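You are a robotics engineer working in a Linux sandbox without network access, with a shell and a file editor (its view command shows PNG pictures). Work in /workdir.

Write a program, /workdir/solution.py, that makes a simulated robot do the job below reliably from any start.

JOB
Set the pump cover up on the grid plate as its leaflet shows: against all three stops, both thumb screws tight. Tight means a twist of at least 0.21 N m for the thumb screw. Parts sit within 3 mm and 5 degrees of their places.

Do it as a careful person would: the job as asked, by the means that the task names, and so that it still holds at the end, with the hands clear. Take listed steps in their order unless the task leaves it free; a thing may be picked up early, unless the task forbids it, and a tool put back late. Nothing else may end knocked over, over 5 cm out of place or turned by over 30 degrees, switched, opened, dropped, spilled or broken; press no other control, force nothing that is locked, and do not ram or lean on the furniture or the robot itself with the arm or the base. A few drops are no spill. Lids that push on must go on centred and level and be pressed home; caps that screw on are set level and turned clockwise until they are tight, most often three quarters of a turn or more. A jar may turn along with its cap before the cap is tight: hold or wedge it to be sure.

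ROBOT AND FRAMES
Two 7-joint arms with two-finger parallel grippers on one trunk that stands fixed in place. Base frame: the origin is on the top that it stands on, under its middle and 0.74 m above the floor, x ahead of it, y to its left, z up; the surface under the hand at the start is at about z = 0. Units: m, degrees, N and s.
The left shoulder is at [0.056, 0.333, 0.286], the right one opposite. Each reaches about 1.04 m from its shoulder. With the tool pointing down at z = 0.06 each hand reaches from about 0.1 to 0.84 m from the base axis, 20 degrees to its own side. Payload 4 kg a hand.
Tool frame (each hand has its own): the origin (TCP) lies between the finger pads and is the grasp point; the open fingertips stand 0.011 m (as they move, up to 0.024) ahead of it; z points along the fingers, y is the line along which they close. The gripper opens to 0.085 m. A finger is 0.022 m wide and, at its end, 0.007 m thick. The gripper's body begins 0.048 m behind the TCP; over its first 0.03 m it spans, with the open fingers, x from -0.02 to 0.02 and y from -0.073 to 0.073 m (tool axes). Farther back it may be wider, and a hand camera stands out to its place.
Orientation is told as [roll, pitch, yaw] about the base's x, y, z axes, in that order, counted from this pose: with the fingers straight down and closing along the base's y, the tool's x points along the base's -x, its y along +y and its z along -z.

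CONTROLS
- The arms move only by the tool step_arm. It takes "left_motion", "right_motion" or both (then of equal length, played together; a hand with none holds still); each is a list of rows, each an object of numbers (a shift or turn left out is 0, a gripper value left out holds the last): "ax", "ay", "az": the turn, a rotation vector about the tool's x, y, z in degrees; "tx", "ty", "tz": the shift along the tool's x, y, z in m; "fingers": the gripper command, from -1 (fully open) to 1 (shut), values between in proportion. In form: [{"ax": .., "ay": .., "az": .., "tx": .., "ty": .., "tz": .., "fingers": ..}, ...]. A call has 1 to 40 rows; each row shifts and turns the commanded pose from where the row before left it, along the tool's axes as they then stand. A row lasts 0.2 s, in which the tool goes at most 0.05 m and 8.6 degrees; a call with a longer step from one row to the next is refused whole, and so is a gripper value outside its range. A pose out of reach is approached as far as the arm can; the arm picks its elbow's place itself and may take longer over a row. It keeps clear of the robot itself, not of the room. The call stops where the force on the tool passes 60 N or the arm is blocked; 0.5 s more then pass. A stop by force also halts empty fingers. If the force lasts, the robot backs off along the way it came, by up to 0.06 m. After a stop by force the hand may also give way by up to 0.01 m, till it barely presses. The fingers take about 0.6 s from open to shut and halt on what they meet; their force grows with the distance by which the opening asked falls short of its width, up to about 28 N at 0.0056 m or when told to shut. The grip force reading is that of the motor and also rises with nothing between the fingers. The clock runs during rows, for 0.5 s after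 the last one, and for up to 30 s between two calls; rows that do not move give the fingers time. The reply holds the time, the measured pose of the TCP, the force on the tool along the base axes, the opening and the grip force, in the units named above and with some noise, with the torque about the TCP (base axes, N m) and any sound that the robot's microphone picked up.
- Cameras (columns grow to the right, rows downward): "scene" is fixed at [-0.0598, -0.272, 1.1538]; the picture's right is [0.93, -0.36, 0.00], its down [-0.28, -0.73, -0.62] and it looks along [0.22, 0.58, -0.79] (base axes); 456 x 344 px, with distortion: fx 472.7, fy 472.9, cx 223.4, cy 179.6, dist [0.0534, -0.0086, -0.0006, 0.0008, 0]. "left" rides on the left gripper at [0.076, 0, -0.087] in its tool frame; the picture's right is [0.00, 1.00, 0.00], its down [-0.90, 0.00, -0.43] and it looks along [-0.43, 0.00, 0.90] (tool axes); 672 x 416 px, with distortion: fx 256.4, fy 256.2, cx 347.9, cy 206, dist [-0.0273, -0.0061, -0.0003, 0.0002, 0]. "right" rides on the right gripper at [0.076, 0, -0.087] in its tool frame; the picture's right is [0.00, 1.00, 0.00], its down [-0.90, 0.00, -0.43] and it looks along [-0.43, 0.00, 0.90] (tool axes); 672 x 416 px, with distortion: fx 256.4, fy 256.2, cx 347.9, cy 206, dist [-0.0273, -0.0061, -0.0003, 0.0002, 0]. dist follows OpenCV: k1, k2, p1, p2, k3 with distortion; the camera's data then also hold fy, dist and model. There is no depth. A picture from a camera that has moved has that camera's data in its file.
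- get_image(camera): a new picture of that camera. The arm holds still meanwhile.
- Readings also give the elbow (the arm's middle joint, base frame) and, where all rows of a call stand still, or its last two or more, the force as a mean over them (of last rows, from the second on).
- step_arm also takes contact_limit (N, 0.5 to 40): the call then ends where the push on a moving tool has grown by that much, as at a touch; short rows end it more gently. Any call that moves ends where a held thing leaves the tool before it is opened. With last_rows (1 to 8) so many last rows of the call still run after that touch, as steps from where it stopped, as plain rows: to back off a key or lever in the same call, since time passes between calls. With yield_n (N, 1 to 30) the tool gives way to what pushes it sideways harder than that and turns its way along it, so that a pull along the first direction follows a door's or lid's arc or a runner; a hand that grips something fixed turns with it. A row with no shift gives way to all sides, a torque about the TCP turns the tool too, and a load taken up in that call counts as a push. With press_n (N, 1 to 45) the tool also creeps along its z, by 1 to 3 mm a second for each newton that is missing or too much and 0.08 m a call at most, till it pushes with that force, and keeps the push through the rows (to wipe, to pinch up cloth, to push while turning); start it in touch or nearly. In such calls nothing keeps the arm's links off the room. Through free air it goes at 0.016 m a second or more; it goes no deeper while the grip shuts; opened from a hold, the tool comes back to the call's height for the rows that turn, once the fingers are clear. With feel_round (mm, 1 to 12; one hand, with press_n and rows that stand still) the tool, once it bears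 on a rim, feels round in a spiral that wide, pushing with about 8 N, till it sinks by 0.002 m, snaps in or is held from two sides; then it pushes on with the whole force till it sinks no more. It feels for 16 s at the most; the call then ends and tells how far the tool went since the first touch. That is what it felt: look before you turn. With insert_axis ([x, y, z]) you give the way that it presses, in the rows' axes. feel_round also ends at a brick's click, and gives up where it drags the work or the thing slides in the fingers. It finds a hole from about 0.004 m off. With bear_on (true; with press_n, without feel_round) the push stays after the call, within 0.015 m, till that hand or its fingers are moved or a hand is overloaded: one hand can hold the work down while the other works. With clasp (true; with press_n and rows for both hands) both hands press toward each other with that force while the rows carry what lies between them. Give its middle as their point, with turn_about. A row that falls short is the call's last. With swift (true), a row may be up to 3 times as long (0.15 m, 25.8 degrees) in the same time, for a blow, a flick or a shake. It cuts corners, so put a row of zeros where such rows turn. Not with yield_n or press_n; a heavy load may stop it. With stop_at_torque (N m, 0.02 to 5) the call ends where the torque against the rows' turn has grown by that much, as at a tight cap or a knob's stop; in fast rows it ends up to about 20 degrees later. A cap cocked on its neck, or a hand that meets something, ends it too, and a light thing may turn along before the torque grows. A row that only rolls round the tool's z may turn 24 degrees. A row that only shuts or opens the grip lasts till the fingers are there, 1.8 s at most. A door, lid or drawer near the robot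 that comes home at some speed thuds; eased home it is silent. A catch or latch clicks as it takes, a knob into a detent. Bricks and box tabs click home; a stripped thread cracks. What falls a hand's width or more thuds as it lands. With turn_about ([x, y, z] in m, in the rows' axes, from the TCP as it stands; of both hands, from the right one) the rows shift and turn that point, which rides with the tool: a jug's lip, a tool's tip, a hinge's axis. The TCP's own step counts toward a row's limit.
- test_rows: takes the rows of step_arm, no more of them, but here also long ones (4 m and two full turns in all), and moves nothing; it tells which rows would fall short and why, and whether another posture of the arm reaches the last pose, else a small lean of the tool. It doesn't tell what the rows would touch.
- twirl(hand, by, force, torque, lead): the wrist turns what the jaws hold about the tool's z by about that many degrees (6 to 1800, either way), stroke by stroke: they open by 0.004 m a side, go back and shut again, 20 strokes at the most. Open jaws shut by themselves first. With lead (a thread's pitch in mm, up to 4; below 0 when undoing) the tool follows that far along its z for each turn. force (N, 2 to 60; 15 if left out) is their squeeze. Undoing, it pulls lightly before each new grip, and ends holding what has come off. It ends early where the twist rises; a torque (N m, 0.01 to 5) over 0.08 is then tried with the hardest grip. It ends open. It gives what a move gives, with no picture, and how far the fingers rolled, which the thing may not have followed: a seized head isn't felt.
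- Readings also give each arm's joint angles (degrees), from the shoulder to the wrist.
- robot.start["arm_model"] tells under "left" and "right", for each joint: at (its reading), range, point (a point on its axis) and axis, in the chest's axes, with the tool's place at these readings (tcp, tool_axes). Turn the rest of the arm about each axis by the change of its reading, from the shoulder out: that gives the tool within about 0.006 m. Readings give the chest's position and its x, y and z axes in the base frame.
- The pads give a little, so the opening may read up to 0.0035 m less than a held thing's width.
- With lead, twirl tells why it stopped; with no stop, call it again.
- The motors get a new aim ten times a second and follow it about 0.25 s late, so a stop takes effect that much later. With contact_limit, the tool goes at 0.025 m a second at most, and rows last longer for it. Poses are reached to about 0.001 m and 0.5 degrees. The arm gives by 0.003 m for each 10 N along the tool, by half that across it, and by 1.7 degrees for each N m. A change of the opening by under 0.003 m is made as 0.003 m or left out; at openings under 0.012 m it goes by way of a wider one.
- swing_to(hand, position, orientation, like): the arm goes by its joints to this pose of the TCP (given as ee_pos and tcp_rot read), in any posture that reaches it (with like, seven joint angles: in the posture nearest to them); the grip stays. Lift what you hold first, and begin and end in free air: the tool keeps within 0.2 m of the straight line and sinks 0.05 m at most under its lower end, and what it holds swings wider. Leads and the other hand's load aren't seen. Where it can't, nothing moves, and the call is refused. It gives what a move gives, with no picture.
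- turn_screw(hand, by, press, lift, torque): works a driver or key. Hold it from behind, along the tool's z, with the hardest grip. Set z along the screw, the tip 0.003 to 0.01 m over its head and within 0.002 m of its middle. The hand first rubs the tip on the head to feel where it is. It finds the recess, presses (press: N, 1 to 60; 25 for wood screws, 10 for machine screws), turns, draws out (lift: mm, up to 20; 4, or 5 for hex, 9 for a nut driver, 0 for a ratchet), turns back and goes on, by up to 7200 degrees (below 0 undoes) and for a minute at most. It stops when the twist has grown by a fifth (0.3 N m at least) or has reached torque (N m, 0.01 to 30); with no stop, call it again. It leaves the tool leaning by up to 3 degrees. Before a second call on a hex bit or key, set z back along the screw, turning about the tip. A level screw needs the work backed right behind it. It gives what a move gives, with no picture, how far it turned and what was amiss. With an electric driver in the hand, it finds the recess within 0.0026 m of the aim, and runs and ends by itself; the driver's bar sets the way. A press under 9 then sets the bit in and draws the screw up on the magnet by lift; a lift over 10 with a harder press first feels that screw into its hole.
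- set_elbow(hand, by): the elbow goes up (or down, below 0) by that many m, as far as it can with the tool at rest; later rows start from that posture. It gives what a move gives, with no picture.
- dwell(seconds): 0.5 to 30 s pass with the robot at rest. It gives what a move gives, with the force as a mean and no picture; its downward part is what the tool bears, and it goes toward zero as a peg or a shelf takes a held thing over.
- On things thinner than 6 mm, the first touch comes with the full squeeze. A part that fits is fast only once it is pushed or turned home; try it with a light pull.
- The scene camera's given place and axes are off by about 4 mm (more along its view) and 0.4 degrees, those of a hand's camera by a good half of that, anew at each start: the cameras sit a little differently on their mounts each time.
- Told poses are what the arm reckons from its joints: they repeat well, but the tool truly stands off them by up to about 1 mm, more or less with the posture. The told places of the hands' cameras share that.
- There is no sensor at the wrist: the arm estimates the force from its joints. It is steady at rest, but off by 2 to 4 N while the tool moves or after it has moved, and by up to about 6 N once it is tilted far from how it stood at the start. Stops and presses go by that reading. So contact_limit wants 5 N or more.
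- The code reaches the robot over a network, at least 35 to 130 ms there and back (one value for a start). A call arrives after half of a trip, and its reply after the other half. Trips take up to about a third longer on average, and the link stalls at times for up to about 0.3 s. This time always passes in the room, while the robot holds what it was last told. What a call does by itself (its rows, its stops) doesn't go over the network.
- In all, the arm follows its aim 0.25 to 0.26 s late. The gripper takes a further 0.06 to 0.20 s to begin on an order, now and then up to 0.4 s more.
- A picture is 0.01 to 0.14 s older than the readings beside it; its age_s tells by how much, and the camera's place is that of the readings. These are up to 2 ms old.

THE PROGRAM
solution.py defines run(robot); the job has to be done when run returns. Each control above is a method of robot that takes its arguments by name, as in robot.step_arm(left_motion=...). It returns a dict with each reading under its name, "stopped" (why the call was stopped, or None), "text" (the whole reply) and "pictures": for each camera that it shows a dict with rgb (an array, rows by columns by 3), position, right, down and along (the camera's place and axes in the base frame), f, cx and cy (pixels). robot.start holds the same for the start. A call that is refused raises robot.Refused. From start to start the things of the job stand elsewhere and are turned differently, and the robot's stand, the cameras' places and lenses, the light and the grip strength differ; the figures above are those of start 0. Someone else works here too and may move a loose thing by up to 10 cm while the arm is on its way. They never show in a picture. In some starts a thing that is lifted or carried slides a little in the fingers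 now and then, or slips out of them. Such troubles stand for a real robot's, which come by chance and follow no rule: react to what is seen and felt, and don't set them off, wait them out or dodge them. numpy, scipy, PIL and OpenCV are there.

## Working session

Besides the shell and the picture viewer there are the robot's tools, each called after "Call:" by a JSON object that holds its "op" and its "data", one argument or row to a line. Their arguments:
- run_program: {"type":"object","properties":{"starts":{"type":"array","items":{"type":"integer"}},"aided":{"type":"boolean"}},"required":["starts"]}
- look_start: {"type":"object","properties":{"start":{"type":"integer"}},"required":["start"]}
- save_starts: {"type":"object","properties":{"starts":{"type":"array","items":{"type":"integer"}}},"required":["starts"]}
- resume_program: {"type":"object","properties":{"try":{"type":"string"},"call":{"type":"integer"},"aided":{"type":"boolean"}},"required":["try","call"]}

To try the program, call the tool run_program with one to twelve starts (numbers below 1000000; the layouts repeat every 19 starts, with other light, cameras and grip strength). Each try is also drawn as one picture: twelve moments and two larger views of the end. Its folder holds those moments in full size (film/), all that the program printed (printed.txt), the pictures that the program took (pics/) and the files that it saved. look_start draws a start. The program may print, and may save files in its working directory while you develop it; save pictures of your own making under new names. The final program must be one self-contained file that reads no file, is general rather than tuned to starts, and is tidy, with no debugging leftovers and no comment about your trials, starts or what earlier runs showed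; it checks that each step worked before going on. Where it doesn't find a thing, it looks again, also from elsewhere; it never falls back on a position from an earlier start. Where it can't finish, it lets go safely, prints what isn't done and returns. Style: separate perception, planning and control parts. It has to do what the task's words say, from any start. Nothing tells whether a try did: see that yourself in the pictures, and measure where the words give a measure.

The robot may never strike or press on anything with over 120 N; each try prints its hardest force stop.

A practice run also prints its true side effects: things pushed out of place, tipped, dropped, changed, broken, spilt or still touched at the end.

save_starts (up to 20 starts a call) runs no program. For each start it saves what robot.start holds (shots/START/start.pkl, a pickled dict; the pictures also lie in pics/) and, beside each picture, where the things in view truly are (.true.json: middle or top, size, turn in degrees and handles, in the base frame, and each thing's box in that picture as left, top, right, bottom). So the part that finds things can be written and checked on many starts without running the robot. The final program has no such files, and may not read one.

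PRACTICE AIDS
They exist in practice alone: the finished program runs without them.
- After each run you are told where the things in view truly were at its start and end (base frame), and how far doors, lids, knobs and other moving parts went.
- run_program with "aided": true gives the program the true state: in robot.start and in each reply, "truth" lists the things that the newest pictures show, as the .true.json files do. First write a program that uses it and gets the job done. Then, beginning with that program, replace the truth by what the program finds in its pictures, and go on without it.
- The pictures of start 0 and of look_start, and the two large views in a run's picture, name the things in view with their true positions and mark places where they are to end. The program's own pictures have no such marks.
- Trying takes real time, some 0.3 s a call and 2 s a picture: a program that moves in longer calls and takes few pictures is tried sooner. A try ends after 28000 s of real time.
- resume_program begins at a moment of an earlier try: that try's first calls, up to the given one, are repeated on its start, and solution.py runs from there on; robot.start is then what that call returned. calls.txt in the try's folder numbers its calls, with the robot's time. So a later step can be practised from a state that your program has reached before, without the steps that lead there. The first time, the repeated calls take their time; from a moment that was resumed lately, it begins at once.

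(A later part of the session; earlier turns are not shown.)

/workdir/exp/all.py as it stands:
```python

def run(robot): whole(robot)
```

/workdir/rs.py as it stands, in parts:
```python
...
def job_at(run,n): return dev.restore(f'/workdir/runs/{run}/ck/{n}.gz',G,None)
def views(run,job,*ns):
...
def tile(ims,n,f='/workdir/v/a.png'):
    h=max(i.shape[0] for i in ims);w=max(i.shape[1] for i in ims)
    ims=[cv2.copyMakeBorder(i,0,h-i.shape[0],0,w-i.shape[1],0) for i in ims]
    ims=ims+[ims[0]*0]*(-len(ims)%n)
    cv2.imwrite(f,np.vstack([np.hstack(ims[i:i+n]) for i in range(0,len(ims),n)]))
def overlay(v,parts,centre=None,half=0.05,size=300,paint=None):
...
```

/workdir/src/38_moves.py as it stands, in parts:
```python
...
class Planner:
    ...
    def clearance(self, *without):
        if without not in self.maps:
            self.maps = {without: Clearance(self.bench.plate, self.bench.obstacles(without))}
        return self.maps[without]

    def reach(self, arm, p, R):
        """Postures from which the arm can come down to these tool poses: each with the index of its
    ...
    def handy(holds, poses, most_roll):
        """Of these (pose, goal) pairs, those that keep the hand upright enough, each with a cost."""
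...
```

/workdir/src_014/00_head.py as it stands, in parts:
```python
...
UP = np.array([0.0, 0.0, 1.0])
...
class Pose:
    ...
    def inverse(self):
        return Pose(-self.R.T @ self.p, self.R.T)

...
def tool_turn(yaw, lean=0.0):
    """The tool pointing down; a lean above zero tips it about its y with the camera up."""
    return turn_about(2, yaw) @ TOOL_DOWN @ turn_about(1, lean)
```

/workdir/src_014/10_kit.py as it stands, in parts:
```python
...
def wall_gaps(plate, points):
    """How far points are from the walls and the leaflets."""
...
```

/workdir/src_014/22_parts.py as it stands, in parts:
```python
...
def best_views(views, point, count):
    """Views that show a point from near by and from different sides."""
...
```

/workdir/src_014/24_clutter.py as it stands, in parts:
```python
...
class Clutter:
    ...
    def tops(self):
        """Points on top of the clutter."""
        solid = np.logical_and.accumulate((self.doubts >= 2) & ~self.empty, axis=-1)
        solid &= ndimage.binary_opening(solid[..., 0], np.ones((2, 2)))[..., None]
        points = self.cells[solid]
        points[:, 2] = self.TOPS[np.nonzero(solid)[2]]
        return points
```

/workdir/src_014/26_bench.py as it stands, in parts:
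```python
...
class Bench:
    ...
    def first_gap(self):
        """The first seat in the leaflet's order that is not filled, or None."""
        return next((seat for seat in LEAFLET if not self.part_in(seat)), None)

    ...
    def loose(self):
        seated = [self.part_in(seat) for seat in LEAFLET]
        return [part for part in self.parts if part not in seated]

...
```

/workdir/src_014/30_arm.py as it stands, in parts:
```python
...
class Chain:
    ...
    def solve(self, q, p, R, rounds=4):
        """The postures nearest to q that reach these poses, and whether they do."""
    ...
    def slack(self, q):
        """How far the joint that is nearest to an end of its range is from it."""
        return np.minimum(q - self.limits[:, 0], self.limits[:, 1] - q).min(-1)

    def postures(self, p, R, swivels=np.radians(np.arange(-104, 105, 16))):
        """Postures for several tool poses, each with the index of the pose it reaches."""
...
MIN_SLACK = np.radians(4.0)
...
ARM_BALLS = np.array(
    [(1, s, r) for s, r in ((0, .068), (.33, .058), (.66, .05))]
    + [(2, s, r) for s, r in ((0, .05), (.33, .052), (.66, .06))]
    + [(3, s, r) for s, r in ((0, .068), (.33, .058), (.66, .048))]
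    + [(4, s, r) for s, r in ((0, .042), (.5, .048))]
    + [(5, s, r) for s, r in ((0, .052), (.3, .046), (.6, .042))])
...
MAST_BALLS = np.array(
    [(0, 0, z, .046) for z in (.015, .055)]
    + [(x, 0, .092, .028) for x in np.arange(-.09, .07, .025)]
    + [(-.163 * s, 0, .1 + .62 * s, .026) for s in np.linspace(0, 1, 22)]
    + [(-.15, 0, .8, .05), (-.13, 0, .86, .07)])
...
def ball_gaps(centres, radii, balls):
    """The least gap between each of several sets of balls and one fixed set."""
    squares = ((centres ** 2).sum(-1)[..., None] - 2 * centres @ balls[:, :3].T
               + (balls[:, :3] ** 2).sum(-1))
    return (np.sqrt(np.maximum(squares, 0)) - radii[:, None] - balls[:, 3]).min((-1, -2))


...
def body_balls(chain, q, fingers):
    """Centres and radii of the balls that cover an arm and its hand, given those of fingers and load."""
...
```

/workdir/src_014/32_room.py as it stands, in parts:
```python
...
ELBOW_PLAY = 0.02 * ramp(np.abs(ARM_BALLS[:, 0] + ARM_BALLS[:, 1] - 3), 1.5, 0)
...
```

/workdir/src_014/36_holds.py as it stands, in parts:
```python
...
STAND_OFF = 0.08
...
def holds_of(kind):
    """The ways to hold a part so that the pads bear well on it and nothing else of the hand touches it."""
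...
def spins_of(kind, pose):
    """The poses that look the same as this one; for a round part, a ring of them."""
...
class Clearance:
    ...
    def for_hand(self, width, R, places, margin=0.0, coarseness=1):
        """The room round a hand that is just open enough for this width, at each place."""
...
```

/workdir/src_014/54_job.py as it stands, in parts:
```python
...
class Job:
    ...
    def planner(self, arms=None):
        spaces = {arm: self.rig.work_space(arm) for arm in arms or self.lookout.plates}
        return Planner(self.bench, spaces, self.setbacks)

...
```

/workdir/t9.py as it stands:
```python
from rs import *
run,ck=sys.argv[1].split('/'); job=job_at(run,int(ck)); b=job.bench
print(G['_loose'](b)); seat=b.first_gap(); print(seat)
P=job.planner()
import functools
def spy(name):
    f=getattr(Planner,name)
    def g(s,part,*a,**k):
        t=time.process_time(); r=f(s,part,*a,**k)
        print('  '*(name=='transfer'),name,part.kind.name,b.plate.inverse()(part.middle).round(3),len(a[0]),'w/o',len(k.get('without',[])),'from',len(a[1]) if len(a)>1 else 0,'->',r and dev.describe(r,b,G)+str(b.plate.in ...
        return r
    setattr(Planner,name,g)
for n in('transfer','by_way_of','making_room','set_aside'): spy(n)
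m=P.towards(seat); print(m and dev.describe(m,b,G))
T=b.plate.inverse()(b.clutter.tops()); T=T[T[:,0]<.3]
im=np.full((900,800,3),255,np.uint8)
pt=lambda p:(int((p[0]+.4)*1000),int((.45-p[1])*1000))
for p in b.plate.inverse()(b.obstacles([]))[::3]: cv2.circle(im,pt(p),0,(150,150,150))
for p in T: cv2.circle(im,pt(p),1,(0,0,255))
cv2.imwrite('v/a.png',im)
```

```bash
cd /workdir && python t9.py 014_start9/295 | cut -c1-250; python t9.py 014_start10/333 | cut -c1-250;  cp v/a.png v/b.png; python t9.py 014_start8/442 | cut -c1-250; cat src/30_arm.py | sed -n 1,175p
```

```text
cover [-13, 162, -8] T0; strap [262, 142, -10] T0; strap [-184, 171, -10] T0; screw [149, -32, -2] T80; screw [302, 20, -2] T80; tower [73, -118, 44] T0; tower [208, -88, 44] T0 missing []
cover at hole (0, 0)
   transfer cover [-0.013  0.162 -0.008] 1 w/o 0 from 0 -> None 1.3s
 by_way_of cover [-0.013  0.162 -0.008] 0 w/o 0 from 1 -> None 0.0s
 making_room cover [-0.013  0.162 -0.008] 1 w/o 0 from 0 -> None 0.0s
   transfer cover [-0.013  0.162 -0.008] 48 w/o 0 from 0 -> l cover (-0.013,0.162) T0 -> bench w34 lean 0/0 gap 8.0/8.0 cost 1.6[-0.242 -0.162 -0.016] 0.4s
   transfer cover [-0.013  0.162 -0.008] 1 w/o 0 from 1 -> None 0.1s
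   transfer cover [-0.013  0.162 -0.008] 1 w/o 0 from 47 -> None 0.5s
 by_way_of cover [-0.013  0.162 -0.008] 48 w/o 0 from 1 -> None 1.0s
None
strap [79, -214, -10] T0; strap [-330, -43, -10] T0; screw [163, -36, -1] T80; screw [277, -38, 22] T54; tower [-86, 154, 44] T0; tower [171, 132, 43] T0 missing []
strap at hole (-2, 0)
   transfer strap [-0.33  -0.043 -0.01 ] 1 w/o 0 from 0 -> None 1.7s
   transfer strap [ 0.079 -0.214 -0.01 ] 1 w/o 0 from 0 -> None 0.8s
 by_way_of strap [ 0.079 -0.214 -0.01 ] 0 w/o 0 from 1 -> None 0.0s
 making_room strap [ 0.079 -0.214 -0.01 ] 1 w/o 0 from 0 -> None 0.0s
   transfer strap [ 0.079 -0.214 -0.01 ] 48 w/o 0 from 0 -> None 1.3s
 by_way_of strap [ 0.079 -0.214 -0.01 ] 48 w/o 0 from 1 -> None 1.3s
 by_way_of strap [-0.33  -0.043 -0.01 ] 0 w/o 0 from 1 -> None 0.0s
 making_room strap [-0.33  -0.043 -0.01 ] 1 w/o 0 from 0 -> None 0.0s
   transfer strap [-0.33  -0.043 -0.01 ] 48 w/o 0 from 0 -> None 0.6s
 by_way_of strap [-0.33  -0.043 -0.01 ] 48 w/o 0 from 1 -> None 0.6s
None
screw [292, -19, -2] T80; tower [276, 140, 44] T0; tower [105, 197, -1] T97 missing []
thumb screw at hole (2, 0)
   transfer thumb screw [ 0.292 -0.019 -0.002] 1 w/o 0 from 0 -> None 3.0s
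   transfer thumb screw [ 0.292 -0.019 -0.002] 3 w/o 0 from 0 -> None 0.1s
 by_way_of thumb screw [ 0.292 -0.019 -0.002] 3 w/o 0 from 1 -> None 0.1s
 making_room thumb screw [ 0.292 -0.019 -0.002] 4 w/o 0 from 0 -> None 0.0s
   transfer thumb screw [ 0.292 -0.019 -0.002] 48 w/o 0 from 0 -> None 1.3s
 by_way_of thumb screw [ 0.292 -0.019 -0.002] 48 w/o 0 from 4 -> None 1.3s
None

# ======================================================================================
# Planning: the robot's body
# ======================================================================================

class Chain:
    """Kinematics of one arm. Every method takes arrays of postures, in radians."""
    AXIS_OF_JOINT = (2, 1, 2, 1, 2, 1, 2)

    def __init__(self, model, chest):
        self.limits = np.radians(model["range"])
        carry, points, self.signs = ORIGIN, [], np.ones(7)
        for i, index in enumerate(self.AXIS_OF_JOINT):
            point, axis = chest + model["point"][i], unit(model["axis"][i])
            points.append(carry(point))
            self.signs[i] = np.sign((carry.R @ axis)[index])
            back = rotation(-axis * np.radians(model["at"][i]))
            carry = carry * Pose(point - back @ point, back)
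        points.append(carry(chest + model["tcp"]))
        self.base, self.shoulder = points[0], points[1]
        self.links = np.diff(points, axis=0)
        self.tool_axes = np.round(carry.R @ np.transpose(model["tool_axes"]))
        self.upper, self.fore, self.hand = np.diff(np.array(points)[1::2, 2])

    def forward(self, q):
        """The joints' points and the TCP, the joints' axes and the tool's orientation."""
        R = np.broadcast_to(np.eye(3), q.shape[:-1] + (3, 3))
        points, axes = [np.broadcast_to(self.base, q.shape[:-1] + (3,))], []
        for i, index in enumerate(self.AXIS_OF_JOINT):
            axes.append(R[..., index] * self.signs[i])
            R = R @ turn_about(index, q[..., i] * self.signs[i])
            points.append(points[-1] + R @ self.links[i])
        return np.stack(points, -2), np.stack(axes, -2), R @ self.tool_axes

    def tool(self, q):
        points, _, R = self.forward(q)
        return Pose(points[-1], R)

    def solve(self, q, p, R, rounds=4):
        """The postures nearest to q that reach these poses, and whether they do."""
        for step in range(rounds + 1):
            points, axes, now = self.forward(q)
            turn = 0.5 * np.cross(now, R, axis=-2).sum(-1)
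            error = np.concatenate([p - points[:, -1], 0.3 * turn], -1)
            if step == rounds:
                return q, np.linalg.norm(error, axis=-1) < 5e-4
            J = np.concatenate([np.cross(axes, points[:, -1:] - points[:, :-1]), 0.3 * axes], -1)
            gain = np.linalg.solve(J.transpose(0, 2, 1) @ J + 2e-5 * np.eye(6), error[..., None])
            q = q + np.clip((J @ gain)[..., 0], -0.4, 0.4)

    def slack(self, q):
        """How far the joint that is nearest to an end of its range is from it."""
        return np.minimum(q - self.limits[:, 0], self.limits[:, 1] - q).min(-1)

    def postures(self, p, R, swivels=np.radians(np.arange(-104, 105, 16))):
        """Postures for several tool poses, each with the index of the pose it reaches."""
        reach = p - self.hand * R[..., 2] - self.shoulder
        span = np.linalg.norm(reach, axis=-1)
        index = np.flatnonzero((span < self.upper + self.fore - 0.004) & (span > 0.235))
        index, swivel, arm_flip, wrist_flip = (
            a.ravel() for a in np.meshgrid(index, swivels, [1, -1], [1, -1], indexing="ij"))
        reach, span = reach[index], span[index, None]
        along = reach / span
        above = unit(UP - along * along[:, 2:])
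        out = np.cos(swivel)[:, None] * above + np.sin(swivel)[:, None] * np.cross(along, above)
        foot = (self.upper ** 2 - self.fore ** 2 + span ** 2) / (2 * span)
        elbow = along * foot + out * np.sqrt(np.maximum(self.upper ** 2 - foot ** 2, 0))
        q = np.zeros((len(index), 7))

        def aim(direction, flip):
            return (np.arctan2(flip * direction[:, 1], flip * direction[:, 0]),
                    flip * np.arccos(np.clip(direction[:, 2], -1, 1)))

        q[:, 0], q[:, 1] = aim(elbow / self.upper, arm_flip)
        frame = turn_about(2, q[:, 0]) @ turn_about(1, q[:, 1])
        q[:, 2], q[:, 3] = aim(np.einsum("nji,nj->ni", frame, unit(reach - elbow)), 1)
        frame = frame @ turn_about(2, q[:, 2]) @ turn_about(1, q[:, 3])
        left = frame.transpose(0, 2, 1) @ R[index] @ self.tool_axes.T
        q[:, 4], q[:, 5] = aim(left[..., 2], wrist_flip)
        q[:, 6] = np.arctan2(wrist_flip * left[:, 2, 1], -wrist_flip * left[:, 2, 0])
        q *= self.signs
        keep = self.slack(q) > 0
        index = index[keep]
        q, reached = self.solve(q[keep], p[index], R[index])
        keep = reached & (self.slack(q) > MIN_SLACK)
        return q[keep], index[keep]


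MIN_SLACK = np.radians(4.0)
FULL_OPENING = 0.085
CAMERA_IN_TOOL = Pose(np.array([0.076, 0.0, -0.087]), rotation([0, -0.445, 0]) @ turn_about(2, np.pi / 2))

# Balls that cover the robot: (x, y, z, radius), or for an arm (joint, share of the way to
# the next joint, radius).
ARM_BALLS = np.array(
    [(1, s, r) for s, r in ((0, .068), (.33, .058), (.66, .05))]
    + [(2, s, r) for s, r in ((0, .05), (.33, .052), (.66, .06))]
    + [(3, s, r) for s, r in ((0, .068), (.33, .058), (.66, .048))]
    + [(4, s, r) for s, r in ((0, .042), (.5, .048))]
    + [(5, s, r) for s, r in ((0, .052), (.3, .046), (.6, .042))])
HAND_BALLS = np.array(
    [(0, 0, -.16, .042), (0, 0, -.12, .042), (.05, .022, -.152, .032), (.05, -.022, -.152, .032),
     (.082, 0, -.098, .022), (-.042, 0, -.1, .024), (0, 0, -.075, .028), (0, .045, -.08, .032), (0, -.045, -.08, .032)])
MAST_BALLS = np.array(
    [(0, 0, z, .046) for z in (.015, .055)]
    + [(x, 0, .092, .028) for x in np.arange(-.09, .07, .025)]
    + [(-.163 * s, 0, .1 + .62 * s, .026) for s in np.linspace(0, 1, 22)]
    + [(-.15, 0, .8, .05), (-.13, 0, .86, .07)])


def fingertip(opening):
    """How far the fingertips stand ahead of the TCP."""
    return min(0.024, np.sqrt(0.0571 ** 2 - (opening / 2 - 0.0049) ** 2) - 0.032)


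def hand_boxes(opening):
    """The gripper as boxes (low corner, high corner) in the tool frame, fingertips first."""
    half, tip = opening / 2, fingertip(opening)
    knuckle = 0.062 + 0.011 * opening / FULL_OPENING
    pairs = [((-.011, half, tip - .016), (.011, half + .0085, tip)),
             ((-.011, half, tip - .037), (.011, half + .0125, tip - .016)),
             ((-.0195, half, tip - .062), (.0195, half + .032, tip - .038))]
    boxes = []
    for low, high in pairs:
        boxes += [(low, high), ((low[0], -high[1], low[2]), (high[0], -low[1], high[2]))]
    boxes += [((-.02, -knuckle, -.1), (.02, knuckle, -.048)),
              ((-.037, -.037, -.18), (.037, .037, -.097)),
              ((-.056, -.02, -.119), (-.03, .02, -.082)),
              ((.035, -.045, -.17), (.077, .045, -.135)),
              ((.066, -.015, -.114), (.1, .015, -.081))]
    return np.array(boxes)


@lru_cache(maxsize=None)
def hand_skin(opening, coarseness=1):
    """Points on the gripper, and how far each has to stay above whatever lies below it."""
    points, gaps = [], []
    for i, box in enumerate(hand_boxes(opening)):
        finger = i < 4
        points.append(box_skin(*box, coarseness * (0.0056 if finger else 0.011)))
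        gaps.append(np.full(len(points[-1]), 0.0008 if finger else 0.004))
    return np.concatenate(points), np.concatenate(gaps)


def carry_all(p, R, points):
    """The same points as each of several poses carries them."""
    return p[:, None] + points @ R.transpose(0, 2, 1)


def ball_gaps(centres, radii, balls):
    """The least gap between each of several sets of balls and one fixed set."""
    squares = ((centres ** 2).sum(-1)[..., None] - 2 * centres @ balls[:, :3].T
               + (balls[:, :3] ** 2).sum(-1))
    return (np.sqrt(np.maximum(squares, 0)) - radii[:, None] - balls[:, 3]).min((-1, -2))


def finger_balls(opening):
    tip = fingertip(opening)
    return np.array([(0, side * (opening / 2 + y), tip - back, r) for side in (1, -1)
                     for y, back, r in ((.004, .006, .013), (.006, .026, .014), (.013, .054, .025))])


def body_balls(chain, q, fingers):
    """Centres and radii of the balls that cover an arm and its hand, given those of fingers and load."""
    points, _, R = chain.forward(q)
    joint, share = ARM_BALLS[:, 0].astype(int), ARM_BALLS[:, 1:2]
    arm = points[:, joint] * (1 - share) + points[:, joint + 1] * share
    hand = np.concatenate([HAND_BALLS, fingers])
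    return (np.concatenate([arm, carry_all(points[:, -1], R, hand[:, :3])], 1),
            np.concatenate([ARM_BALLS[:, 2], hand[:, 3]]))


def column_balls(chain):
    return np.array([(*chain.base[:2], z, 0.052) for z in np.arange(0.02, 0.25, 0.032)])
```

```bash
cd /workdir && cat > t10.py <<'EOF'
# why does a transfer fail: python t10.py RUN/CK [index of part] [spots]
from rs import *
run,ck=sys.argv[1].split('/'); job=job_at(run,int(ck)); b=job.bench; seat=b.first_gap()
P=job.planner(); parts=[p for p in b.loose() if p.kind is seat.kind]
T=b.plate.inverse()(b.clutter.tops()); T=T[T[:,0]<.33]
lab,n=ndimage.label(np.histogram2d(T[:,0],T[:,1],[np.arange(-.4,.4,.006),np.arange(-.4,.44,.006)])[0]>0,np.ones((3,3)))
ij=((T[:,:2]+.4)/.006).astype(int); L=lab[ij[:,0],ij[:,1]]
print('clutter',[(T[L==k].mean(0)[:2].round(3).tolist(),T[L==k][:,2].max().round(3),int((L==k).sum())) for k in range(1,n+1)])
for part in parts:
    C=P.clearance(part); print(part.kind.name,b.plate.inverse()(part.middle),'yaw',np.degrees((b.plate.inverse()*part.pose).yaw).round(),'axis',(b.plate.R.T@part.pose.axis).round(2))
    for label,pose0,roll in(('pick',part.pose,.6),('place',b.plate*seat.pose,.2)):
        ok=reach=0; rooms=[]; per={a.side:0 for a in P.spaces}
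        for h in holds_of(part.kind):
            for pose,_,c in P.handy(h,[(p,None) for p in spins_of(part.kind,pose0)],roll):
                cost=C.cost(h.width,pose.R@h.R,pose(h.places),True); rooms.append(C.for_hand(h.width,pose.R@h.R,pose(h.places)).max())
                if np.isfinite(cost).any():
                    ok+=1; pl=pose(h.places[cost.argmin()])
                    for a in P.spaces: per[a.side]+=len(P.reach(a,pl[None],(pose.R@h.R)[None])[0])>0
        print('  ',label,'ways',len(rooms),'best room',round(max(rooms)*1e3,1),'clear',ok,'reach',per)
EOF
for r in 014_start9/295 014_start10/333 014_start8/442 014_start11/120 014_start12/91; do echo $r; python t10.py $r; done
```

```text
014_start9/295
clutter [([0.068, -0.206], np.float64(0.039), 889), ([0.319, -0.376], np.float64(0.039), 135), ([0.328, -0.052], np.float64(0.026), 17)]
cover [-0.0134  0.1623 -0.0079] yaw -5.0 axis [0. 0. 1.]
   pick ways 2 best room 71.5 clear 2 reach {'left': 2, 'right': 0}
   place ways 2 best room 99.5 clear 2 reach {'left': 0, 'right': 0}
014_start10/333
clutter [([-0.323, -0.371], np.float64(0.04), 20), ([-0.265, -0.264], np.float64(0.04), 3460), ([-0.237, -0.381], np.float64(0.04), 1427), ([0.01, -0.381], np.float64(0.04), 689), ([-0.008, 0.086], np.float64(0.027), 13), ([0.141, -0.355], np.float64(0.04), 5289), ([0.179, -0.055], np.float64(0.016), 16), ([0.328, -0.051], np.float64(0.027), 12)]
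strap [ 0.0792 -0.2141 -0.0095] yaw -109.0 axis [ 0. -0.  1.]
   pick ways 2 best room 82.5 clear 2 reach {'right': 0, 'left': 0}
   place ways 2 best room 7.5 clear 2 reach {'right': 2, 'left': 2}
strap [-0.3304 -0.0425 -0.0095] yaw -4.0 axis [0. 0. 1.]
   pick ways 2 best room 20.5 clear 1 reach {'right': 0, 'left': 0}
   place ways 2 best room 7.5 clear 2 reach {'right': 2, 'left': 2}
014_start8/442
clutter [([-0.292, -0.382], np.float64(0.039), 1553), ([-0.267, -0.264], np.float64(0.039), 2788), ([0.013, -0.383], np.float64(0.039), 1699), ([0.068, -0.314], np.float64(0.039), 4274), ([0.254, -0.378], np.float64(0.039), 2216), ([0.295, -0.339], np.float64(0.015), 40), ([0.3, -0.311], np.float64(-0.005), 8), ([0.328, -0.052], np.float64(0.026), 25)]
thumb screw [ 0.2922 -0.0191 -0.0016] yaw -114.0 axis [ 0.02 -0.98  0.17]
   pick ways 170 best room 0.5 clear 0 reach {'right': 0, 'left': 0}
   place ways 312 best room 99.5 clear 212 reach {'right': 162, 'left': 161}
014_start11/120
clutter [([-0.031, -0.381], np.float64(0.039), 7679), ([-0.215, -0.212], np.float64(0.039), 2719), ([0.118, -0.269], np.float64(0.039), 3430), ([0.297, -0.344], np.float64(0.004), 14), ([0.297, -0.297], np.float64(0.004), 27)]
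rest [-0.3036 -0.1938  0.0073] yaw 128.0 axis [0. 0. 1.]
   pick ways 216 best room 30.5 clear 80 reach {'right': 0, 'left': 0}
   place ways 216 best room 45.0 clear 175 reach {'right': 139, 'left': 125}
014_start12/91
clutter [([0.011, -0.232], np.float64(0.039), 219), ([0.06, -0.388], np.float64(0.039), 20)]
rest [-0.1609 -0.0299 -0.0058] yaw -101.0 axis [-0.  0. -1.]
   pick ways 144 best room 6.5 clear 6 reach {'left': 0, 'right': 1}
   place ways 216 best room 47.5 clear 191 reach {'left': 124, 'right': 60}
```

```bash
cd /workdir && cat > t11.py <<'EOF'
# crops of a part from the first survey: python t11.py RUN/CK u v [half] ...
from rs import *
ims=[]
for spec in sys.argv[1:]:
    rc,u,v,half,*n=spec.split(','); run,ck=rc.split('/'); job=job_at(run,int(ck)); b=job.bench
    pt=b.plate([float(u),float(v),-0.005]); lo,hi=(int(n[0]),int(n[1])) if n else (1,min(int(x[:-3]) for x in os.listdir(f'runs/{run}/ck')))
    V=best_views(views(run,job,*range(lo,hi+1)),pt,4)
    near=[p for p in b.parts+b.holders if np.linalg.norm(p.middle-pt)<float(half)+.08]
    ims+=[overlay(x,near,pt,float(half),310) for x in V]+[np.zeros((310,310,3),np.uint8)]*(4-len(V))
tile(ims,4)
EOF
python t11.py 014_start8/442,.292,-.019,.07 014_start12/91,-.161,-.03,.05 014_start11/120,-.304,-.194,.1 014_start10/333,.079,-.214,.1
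```

```text
(no output)
```

View /workdir/v/a.png

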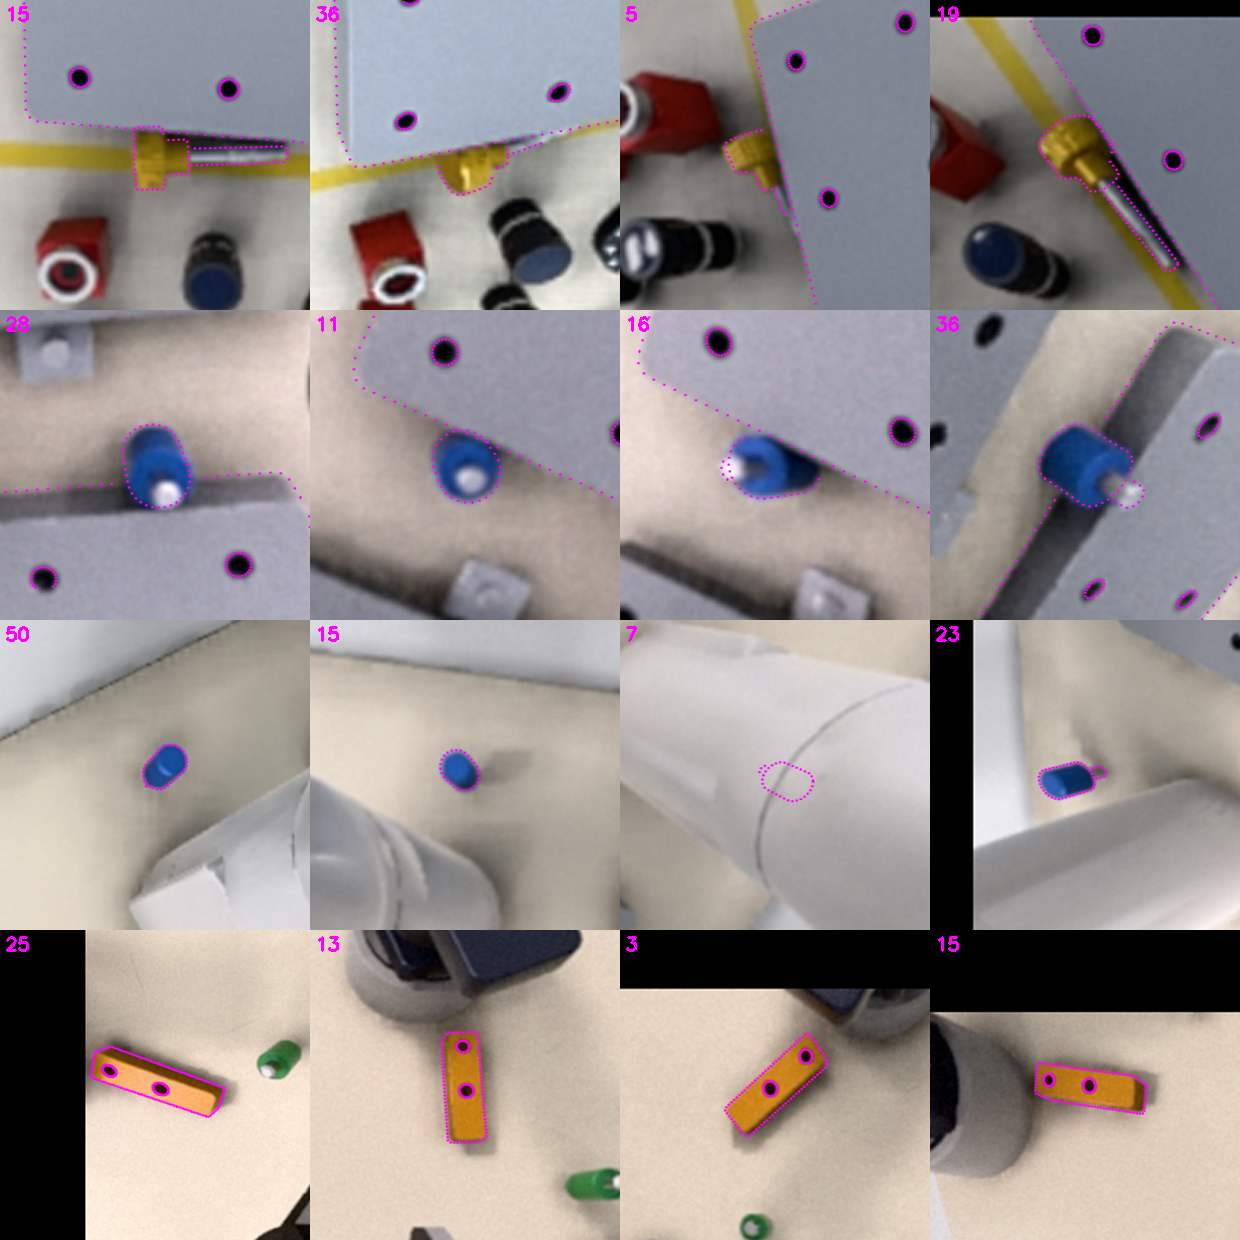

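```bash
cd /workdir && cat > t12.py <<'EOF'
# which constraint blocks a reach: python t12.py RUN/CK u v z yaws leans
from rs import *
run,ck=sys.argv[1].split('/'); job=job_at(run,int(ck)); b=job.bench; P=job.planner()
pt=b.plate([float(sys.argv[2]),float(sys.argv[3]),0]); pt[2]=float(sys.argv[4]); print(pt)
yaws=eval(sys.argv[5]); leans=eval(sys.argv[6])
def parts(s,q):
    c,r=body_balls(s.chain,q,s.fingers); n=len(ARM_BALLS)
    fold=(np.linalg.norm(c[:,n-2:,None]-c[:,None,:6],axis=-1)-r[n-2:,None]-r[:6]).min((1,2))
    r2=r.copy(); r2[:n]+=ELBOW_PLAY; m=len(MAST_BALLS); k=len(s.column)
    return np.array([ball_gaps(c[:,1:],r[1:],s.fixed[:m]),ball_gaps(c[:,1:],r[1:],s.fixed[m:m+k]),ball_gaps(c[:,1:],r[1:],s.fixed[m+k:]),ball_gaps(c[:,6:],r[6:],s.column),fold,(c[...,2]-r)[:,:n-1].min(1)-.06,(wall_gaps(s.plate,c[:,1:])-r2[1:]).min(1)]).T
names='mast ocol oarm col fold floor wall'.split()
for a,s in P.spaces.items():
    out=[]
    for lean in leans:
        for yaw in yaws:
            R=tool_turn(np.radians(yaw),np.radians(lean))[None]; p=(pt-0.012*R[0,:,2])[None]
            q,idx=a.chain.postures(p,R,np.radians(np.arange(-120,121,8)))
            if not len(q): continue
            g=[];ok=np.ones(len(q),bool); sl=np.full(len(q),9.)
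            for back,lift in((0,0),(STAND_OFF,0),(STAND_OFF,.07),(0,.13)):
                q,re=a.chain.solve(q,p[idx]-back*R[idx,:,2]+lift*UP,R[idx],rounds=6); ok&=re; sl=np.minimum(sl,a.chain.slack(q)); g.append(parts(s,q))
            g=np.array(g); sc=np.where(ok&(sl>MIN_SLACK),g.min((0,2)),-1); i=sc.argmax()
            st,w=np.unravel_index(g[:,i].argmin(),g[:,i].shape)
            out.append((sc[i],f"y{yaw} l{lean} {sc[i]*1e3:.0f} {names[w]}@{st} (first {g[0].min(1).max()*1e3:.0f})"))
    print(a.side,'; '.join(o for _,o in sorted(out)[::-1][:9]))
EOF
python t12.py 014_start11/120 -.304 -.194 .03 "range(0,360,15)" "range(-60,61,15)"; python t12.py 014_start10/333 .079 -.214 .015 "[161,341]" "range(-60,61,15)";  python t12.py 014_start10/333 -.33 -.043 .015 "[-93,87]" "range(-60,61,15)"; python t12.py 014_start9/295 0 0 .07 "range(0,360,30)" "[0]"; grep -n "FEW_SWIVELS\b" src/*.py | head -3; cat src/34_views.py | sed -n 1,136p
```

```text
[0.0686 0.424  0.03  ]
right y330 l60 -27 ocol@3 (first -26); y150 l-60 -27 ocol@3 (first -26); y330 l45 -35 ocol@0 (first -35); y150 l-45 -35 ocol@0 (first -35); y150 l-30 -43 ocol@3 (first -42); y330 l30 -43 ocol@3 (first -42); y30 l-60 -43 ocol@3 (first -42); y210 l60 -43 ocol@3 (first -42); y30 l-45 -48 ocol@0 (first -48)
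left y180 l-60 -1 wall@1 (first -1); y0 l60 -1 wall@1 (first -1); y180 l60 -8 col@0 (first -8); y0 l-60 -8 col@0 (first -8); y345 l60 -12 col@0 (first -12); y165 l-60 -12 col@0 (first -12); y195 l60 -20 col@3 (first -19); y15 l-60 -20 col@3 (first -19); y345 l-45 -49 wall@1 (first -35)
[ 0.0999 -0.0098  0.015 ]
right y161 l-60 24 mast@3 (first 34); y341 l60 24 mast@3 (first 34); y341 l45 23 mast@3 (first 35); y161 l-45 23 mast@3 (first 35); y161 l-30 21 mast@0 (first 21); y341 l30 14 mast@0 (first 14); y341 l15 2 mast@0 (first 2); y161 l-15 -1 mast@0 (first -1); y341 l0 -14 mast@0 (first -14)
left y161 l-60 24 mast@3 (first 34); y341 l60 24 mast@3 (first 34); y341 l45 23 mast@3 (first 35); y161 l-45 23 mast@3 (first 35); y161 l-30 21 mast@0 (first 21); y341 l30 14 mast@0 (first 14); y341 l15 2 mast@0 (first 2); y161 l-15 -1 mast@0 (first -1); y341 l0 -14 mast@0 (first -14)
[0.2706 0.3993 0.015 ]
right y87 l-30 33 wall@0 (first 33); y-93 l45 32 wall@0 (first 32); y87 l-45 32 wall@0 (first 32); y-93 l60 31 wall@0 (first 31); y87 l-60 31 wall@0 (first 31); y87 l-15 14 wall@0 (first 14); y-93 l30 12 wall@0 (first 12); y-93 l15 -23 wall@0 (first -23)
left y-93 l60 31 wall@0 (first 31); y87 l-60 31 wall@0 (first 31); y-93 l45 6 mast@2 (first 32); y87 l-45 6 mast@2 (first 32); y87 l15 -106 wall@2 (first -85); y-93 l-15 -106 wall@2 (first -85); y87 l30 -202 wall@1 (first -162); y-93 l-30 -203 wall@1 (first -163); y87 l45 -285 wall@1 (first -229)
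[0.263  0.4197 0.07  ]
left 
right 
src/34_views.py:6:FEW_SWIVELS = np.radians([-75, -50, -25, 0, 25, 50, 75])
src/34_views.py:14:def nearest_postures(space, now, p, R, swivels=FEW_SWIVELS):
src/34_views.py:36:    q, _ = space.chain.postures(p, R, FEW_SWIVELS)

# ======================================================================================
# Planning: where to look from, and where to wait
# ======================================================================================

FEW_SWIVELS = np.radians([-75, -50, -25, 0, 25, 50, 75])


def strain(chain, q):
    """A cost for postures near the end of a joint's range, or with a joint that is nearly straight."""
    return 4.0 * np.maximum(0.35 - chain.slack(q), 0) + 8.0 * straightness(q)


def nearest_postures(space, now, p, R, swivels=FEW_SWIVELS):
    """For each tool pose that the arm can hold at travelling height, its cheapest posture."""
    q, index = space.chain.postures(p, R, swivels)
    cost = travel(now, q) + strain(space.chain, q)
    clear = np.flatnonzero(space.gaps(q, TRAVEL_FLOOR) > 0.018) if len(q) else index
    order = clear[np.argsort(cost[clear])]
    best = order[np.sort(np.unique(index[order], return_index=True)[1])]
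    return q[best], index[best], cost[best]


def parking_postures(space, now):
    """Postures with the hand high over the arm's own side, the cheapest first."""
    y = space.chain.base[1]
    poses = [((x, y * side, z), turn_about(1, -pitch) @ TOOL_DOWN @ turn_about(2, roll))
             for x, side, z in ((.36, 1, .6), (.42, .95, .68), (.36, 1.2, .6))
             for pitch in np.radians([20, 40, 60]) for roll in np.radians(range(0, 360, 30))]
    p, R = (np.array(column) for column in zip(*poses))
    return nearest_postures(space, now, p, R, np.radians([-30, -15, 0, 15, 30]))[0]


def easy_postures(space, p, R, floor):
    """All postures for these tool poses that are well clear of everything, and of their joints' ends."""
    q, _ = space.chain.postures(p, R, FEW_SWIVELS)
    return q[(space.gaps(q, floor) > 0.018) & (space.chain.slack(q) > 0.1) & (straightness(q) == 0)]


def aimed_tools(targets, distances, tilts, chance):
    """Tool poses whose camera has each target clear of the fingers, from a random side."""
    count = len(targets)
    frames = (turn_about(2, chance.uniform(-np.pi, np.pi, count)) @ turn_about(0, np.pi - tilts)
              @ turn_about(2, chance.uniform(-np.pi, np.pi, count)))
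    places = targets - frames[..., 2] * distances[:, None]
    R = frames @ turn_about(0, -0.25) @ CAMERA_IN_TOOL.R.T
    return places - R @ CAMERA_IN_TOOL.p, R


def sight_of(space, camera, q, points, opening=FULL_OPENING):
    """For each posture, which points its camera sees past the robot, and where it stands."""
    joints, _, R = space.chain.forward(q)
    places, frames = joints[:, -1] + R @ CAMERA_IN_TOOL.p, R @ CAMERA_IN_TOOL.R
    lines = points - places[:, None]
    pixels = camera.lens.pixels(lines @ frames)
    size = np.array(camera.lens.shape[::-1])
    seen = (sample(camera.beside_hand(opening), pixels) > 0) & ((pixels > 20) & (pixels < size - 20)).all(-1)
    seen &= ~behind_leaflet(space.plate, points, places[:, None])
    lengths = np.linalg.norm(lines, axis=-1)
    blockers = np.concatenate([space.fixed, space.column])
    blockers = blockers[blockers[:, 2] < 0.5]
    for i in range(len(q)):
        offsets = blockers[:, :3] - places[i]
        along = np.clip(lines[i] @ offsets.T / lengths[i, :, None], 0, lengths[i, :, None])
        seen[i] &= ((offsets ** 2).sum(1) - along ** 2 > blockers[:, 3] ** 2).all(1)
    return seen, places


def coverage(points, places, seen, earlier):
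    """How much views from these places add to what earlier (place, seen) views gave each point."""
    lines = places[:, None] - points
    distance = np.linalg.norm(lines, axis=-1)
    worth = seen * np.clip((0.56 - distance) / 0.2, 0, 1) * np.clip((lines[..., 2] / distance - 0.5) / 0.2, 0, 1)
    for place, gained in earlier:
        apart = np.arccos(np.clip((unit(lines) * unit(place - points)).sum(-1), -1, 1))
        worth *= 1 - np.minimum(gained * 2, 1) * np.clip(1 - apart / 0.45, 0, 1)
    return worth


def survey_postures(space, camera, now, points, wanted, earlier, chance, most=10):
    """Postures from which the points are seen as often as wanted, from different sides."""
    count = 700
    targets = points[chance.integers(len(points), size=count)]
    tools = aimed_tools(targets, chance.uniform(0.24, 0.42, count), chance.uniform(0, 0.65, count), chance)
    q = easy_postures(space, *tools, TRAVEL_FLOOR + 0.03)
    q = q[np.argsort(travel(now, q) + chance.uniform(0, 3, len(q)))[:900]]
    seen, places = sight_of(space, camera, q, points)
    worth = coverage(points, places, seen, earlier)
    missing = np.maximum(wanted - sum(gained for _, gained in earlier), 0) * np.ones(len(points))
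    chosen = []
    while len(chosen) < most and len(q):
        gain = (np.minimum(worth, missing) * missing / wanted).sum(1)
        best = np.argmax(gain / (1.5 + travel(now, q)))
        if gain[best] < 0.012 * len(points):
            break
        now, gained = q[best], worth[best].copy()
        chosen.append(now)
        earlier.append((places[best], gained))
        missing = np.maximum(missing - gained, 0)
        worth = coverage(points, places, seen, earlier)
    return chosen


def plate_postures(space, now, plate, chance):
    """Postures that show the plate from near by, with the hand turned four different ways."""
    count = 600
    p, R = aimed_tools(np.tile(plate.p, (count, 1)), chance.uniform(.18, .25, count),
                       chance.uniform(0, .65, count), chance)
    q = easy_postures(space, p, R, TRAVEL_FLOOR)
    chosen = []
    while len(q) and len(chosen) < 4:
        now = q[travel(now, q).argmin()]
        chosen.append(now)
        q = q[space.chain.forward(q)[2][..., 1] @ space.chain.tool(now).R[:, 1] < 0.35]
    return chosen


def close_postures(space, camera, now, then, point, span, earlier, things, chance):
    """Postures on the way from now to then that show a point and this span round it from near by,
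    past these things and from another side than the earlier places do; the best first."""
    count = 2000
    p, R = aimed_tools(np.tile(point, (count, 1)), chance.uniform(.17, .27, count), chance.uniform(0, .85, count), chance)
    lines = unit(p + R @ CAMERA_IN_TOOL.p - point)
    fresh = np.all([lines @ unit(place - point) < np.cos(0.5) for place in earlier] + [np.ones(count, bool)], 0)
    order = np.flatnonzero(fresh)[np.argsort(-(R[fresh] * space.chain.tool(then).R).sum((1, 2)))]
    order = np.concatenate([order[:100], order[100::8]])
    q, _, cost = nearest_postures(space, then, p[order], R[order])
    if not len(q):
        return q
    seen, places = sight_of(space, camera, q, around(point, span))
    sight = point + unit(places - point) * np.arange(0.012, 0.13, 0.006)[:, None, None]
    for thing in things:
        if 0.008 < np.linalg.norm(thing.middle - point) < 0.2:
            cost += 2 * thing.covers(sight, 0.006).any(0)
    cost += 0.5 * travel(now, q) + 6 * np.linalg.norm(places - point, axis=1) + 6 * (1 - seen.mean(1))
    return q[np.argsort(cost)]
```

```bash
cd /workdir && ls && wc -l src/*.py && cat build.sh && free -m
```

```text
__pycache__
build.sh
dev.py
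ed.py
exp
ih.py
ih_011_start1.pkl
ih_011_start3.pkl
kin0.py
lib0.py
mem.log
ortho0.py
pics
rs.py
runs
shots
solution.py
src
src_011
src_012
src_013
src_014
start0
t.py
t1.py
t10.py
t11.py
t12.py
t2.py
t3.py
t4.py
t5.py
t6.py
t7.py
t8.py
t9.py
tr.sh
tri0.py
tv.py
v
   115 src/00_head.py
   198 src/10_kit.py
   288 src/20_view.py
   392 src/22_parts.py
    62 src/24_clutter.py
   146 src/26_bench.py
   175 src/30_arm.py
   156 src/32_room.py
   136 src/34_views.py
   135 src/36_holds.py
   264 src/38_moves.py
   218 src/40_arm.py
   129 src/50_look.py
   161 src/52_hand.py
   168 src/54_job.py
  2743 total
#!/bin/bash
cd /workdir
cat src/*.py "$@" > solution.py
               total        used        free      shared  buff/cache   available
Mem:            3984         363        3276          13         574        3620
Swap:              0           0           0
```

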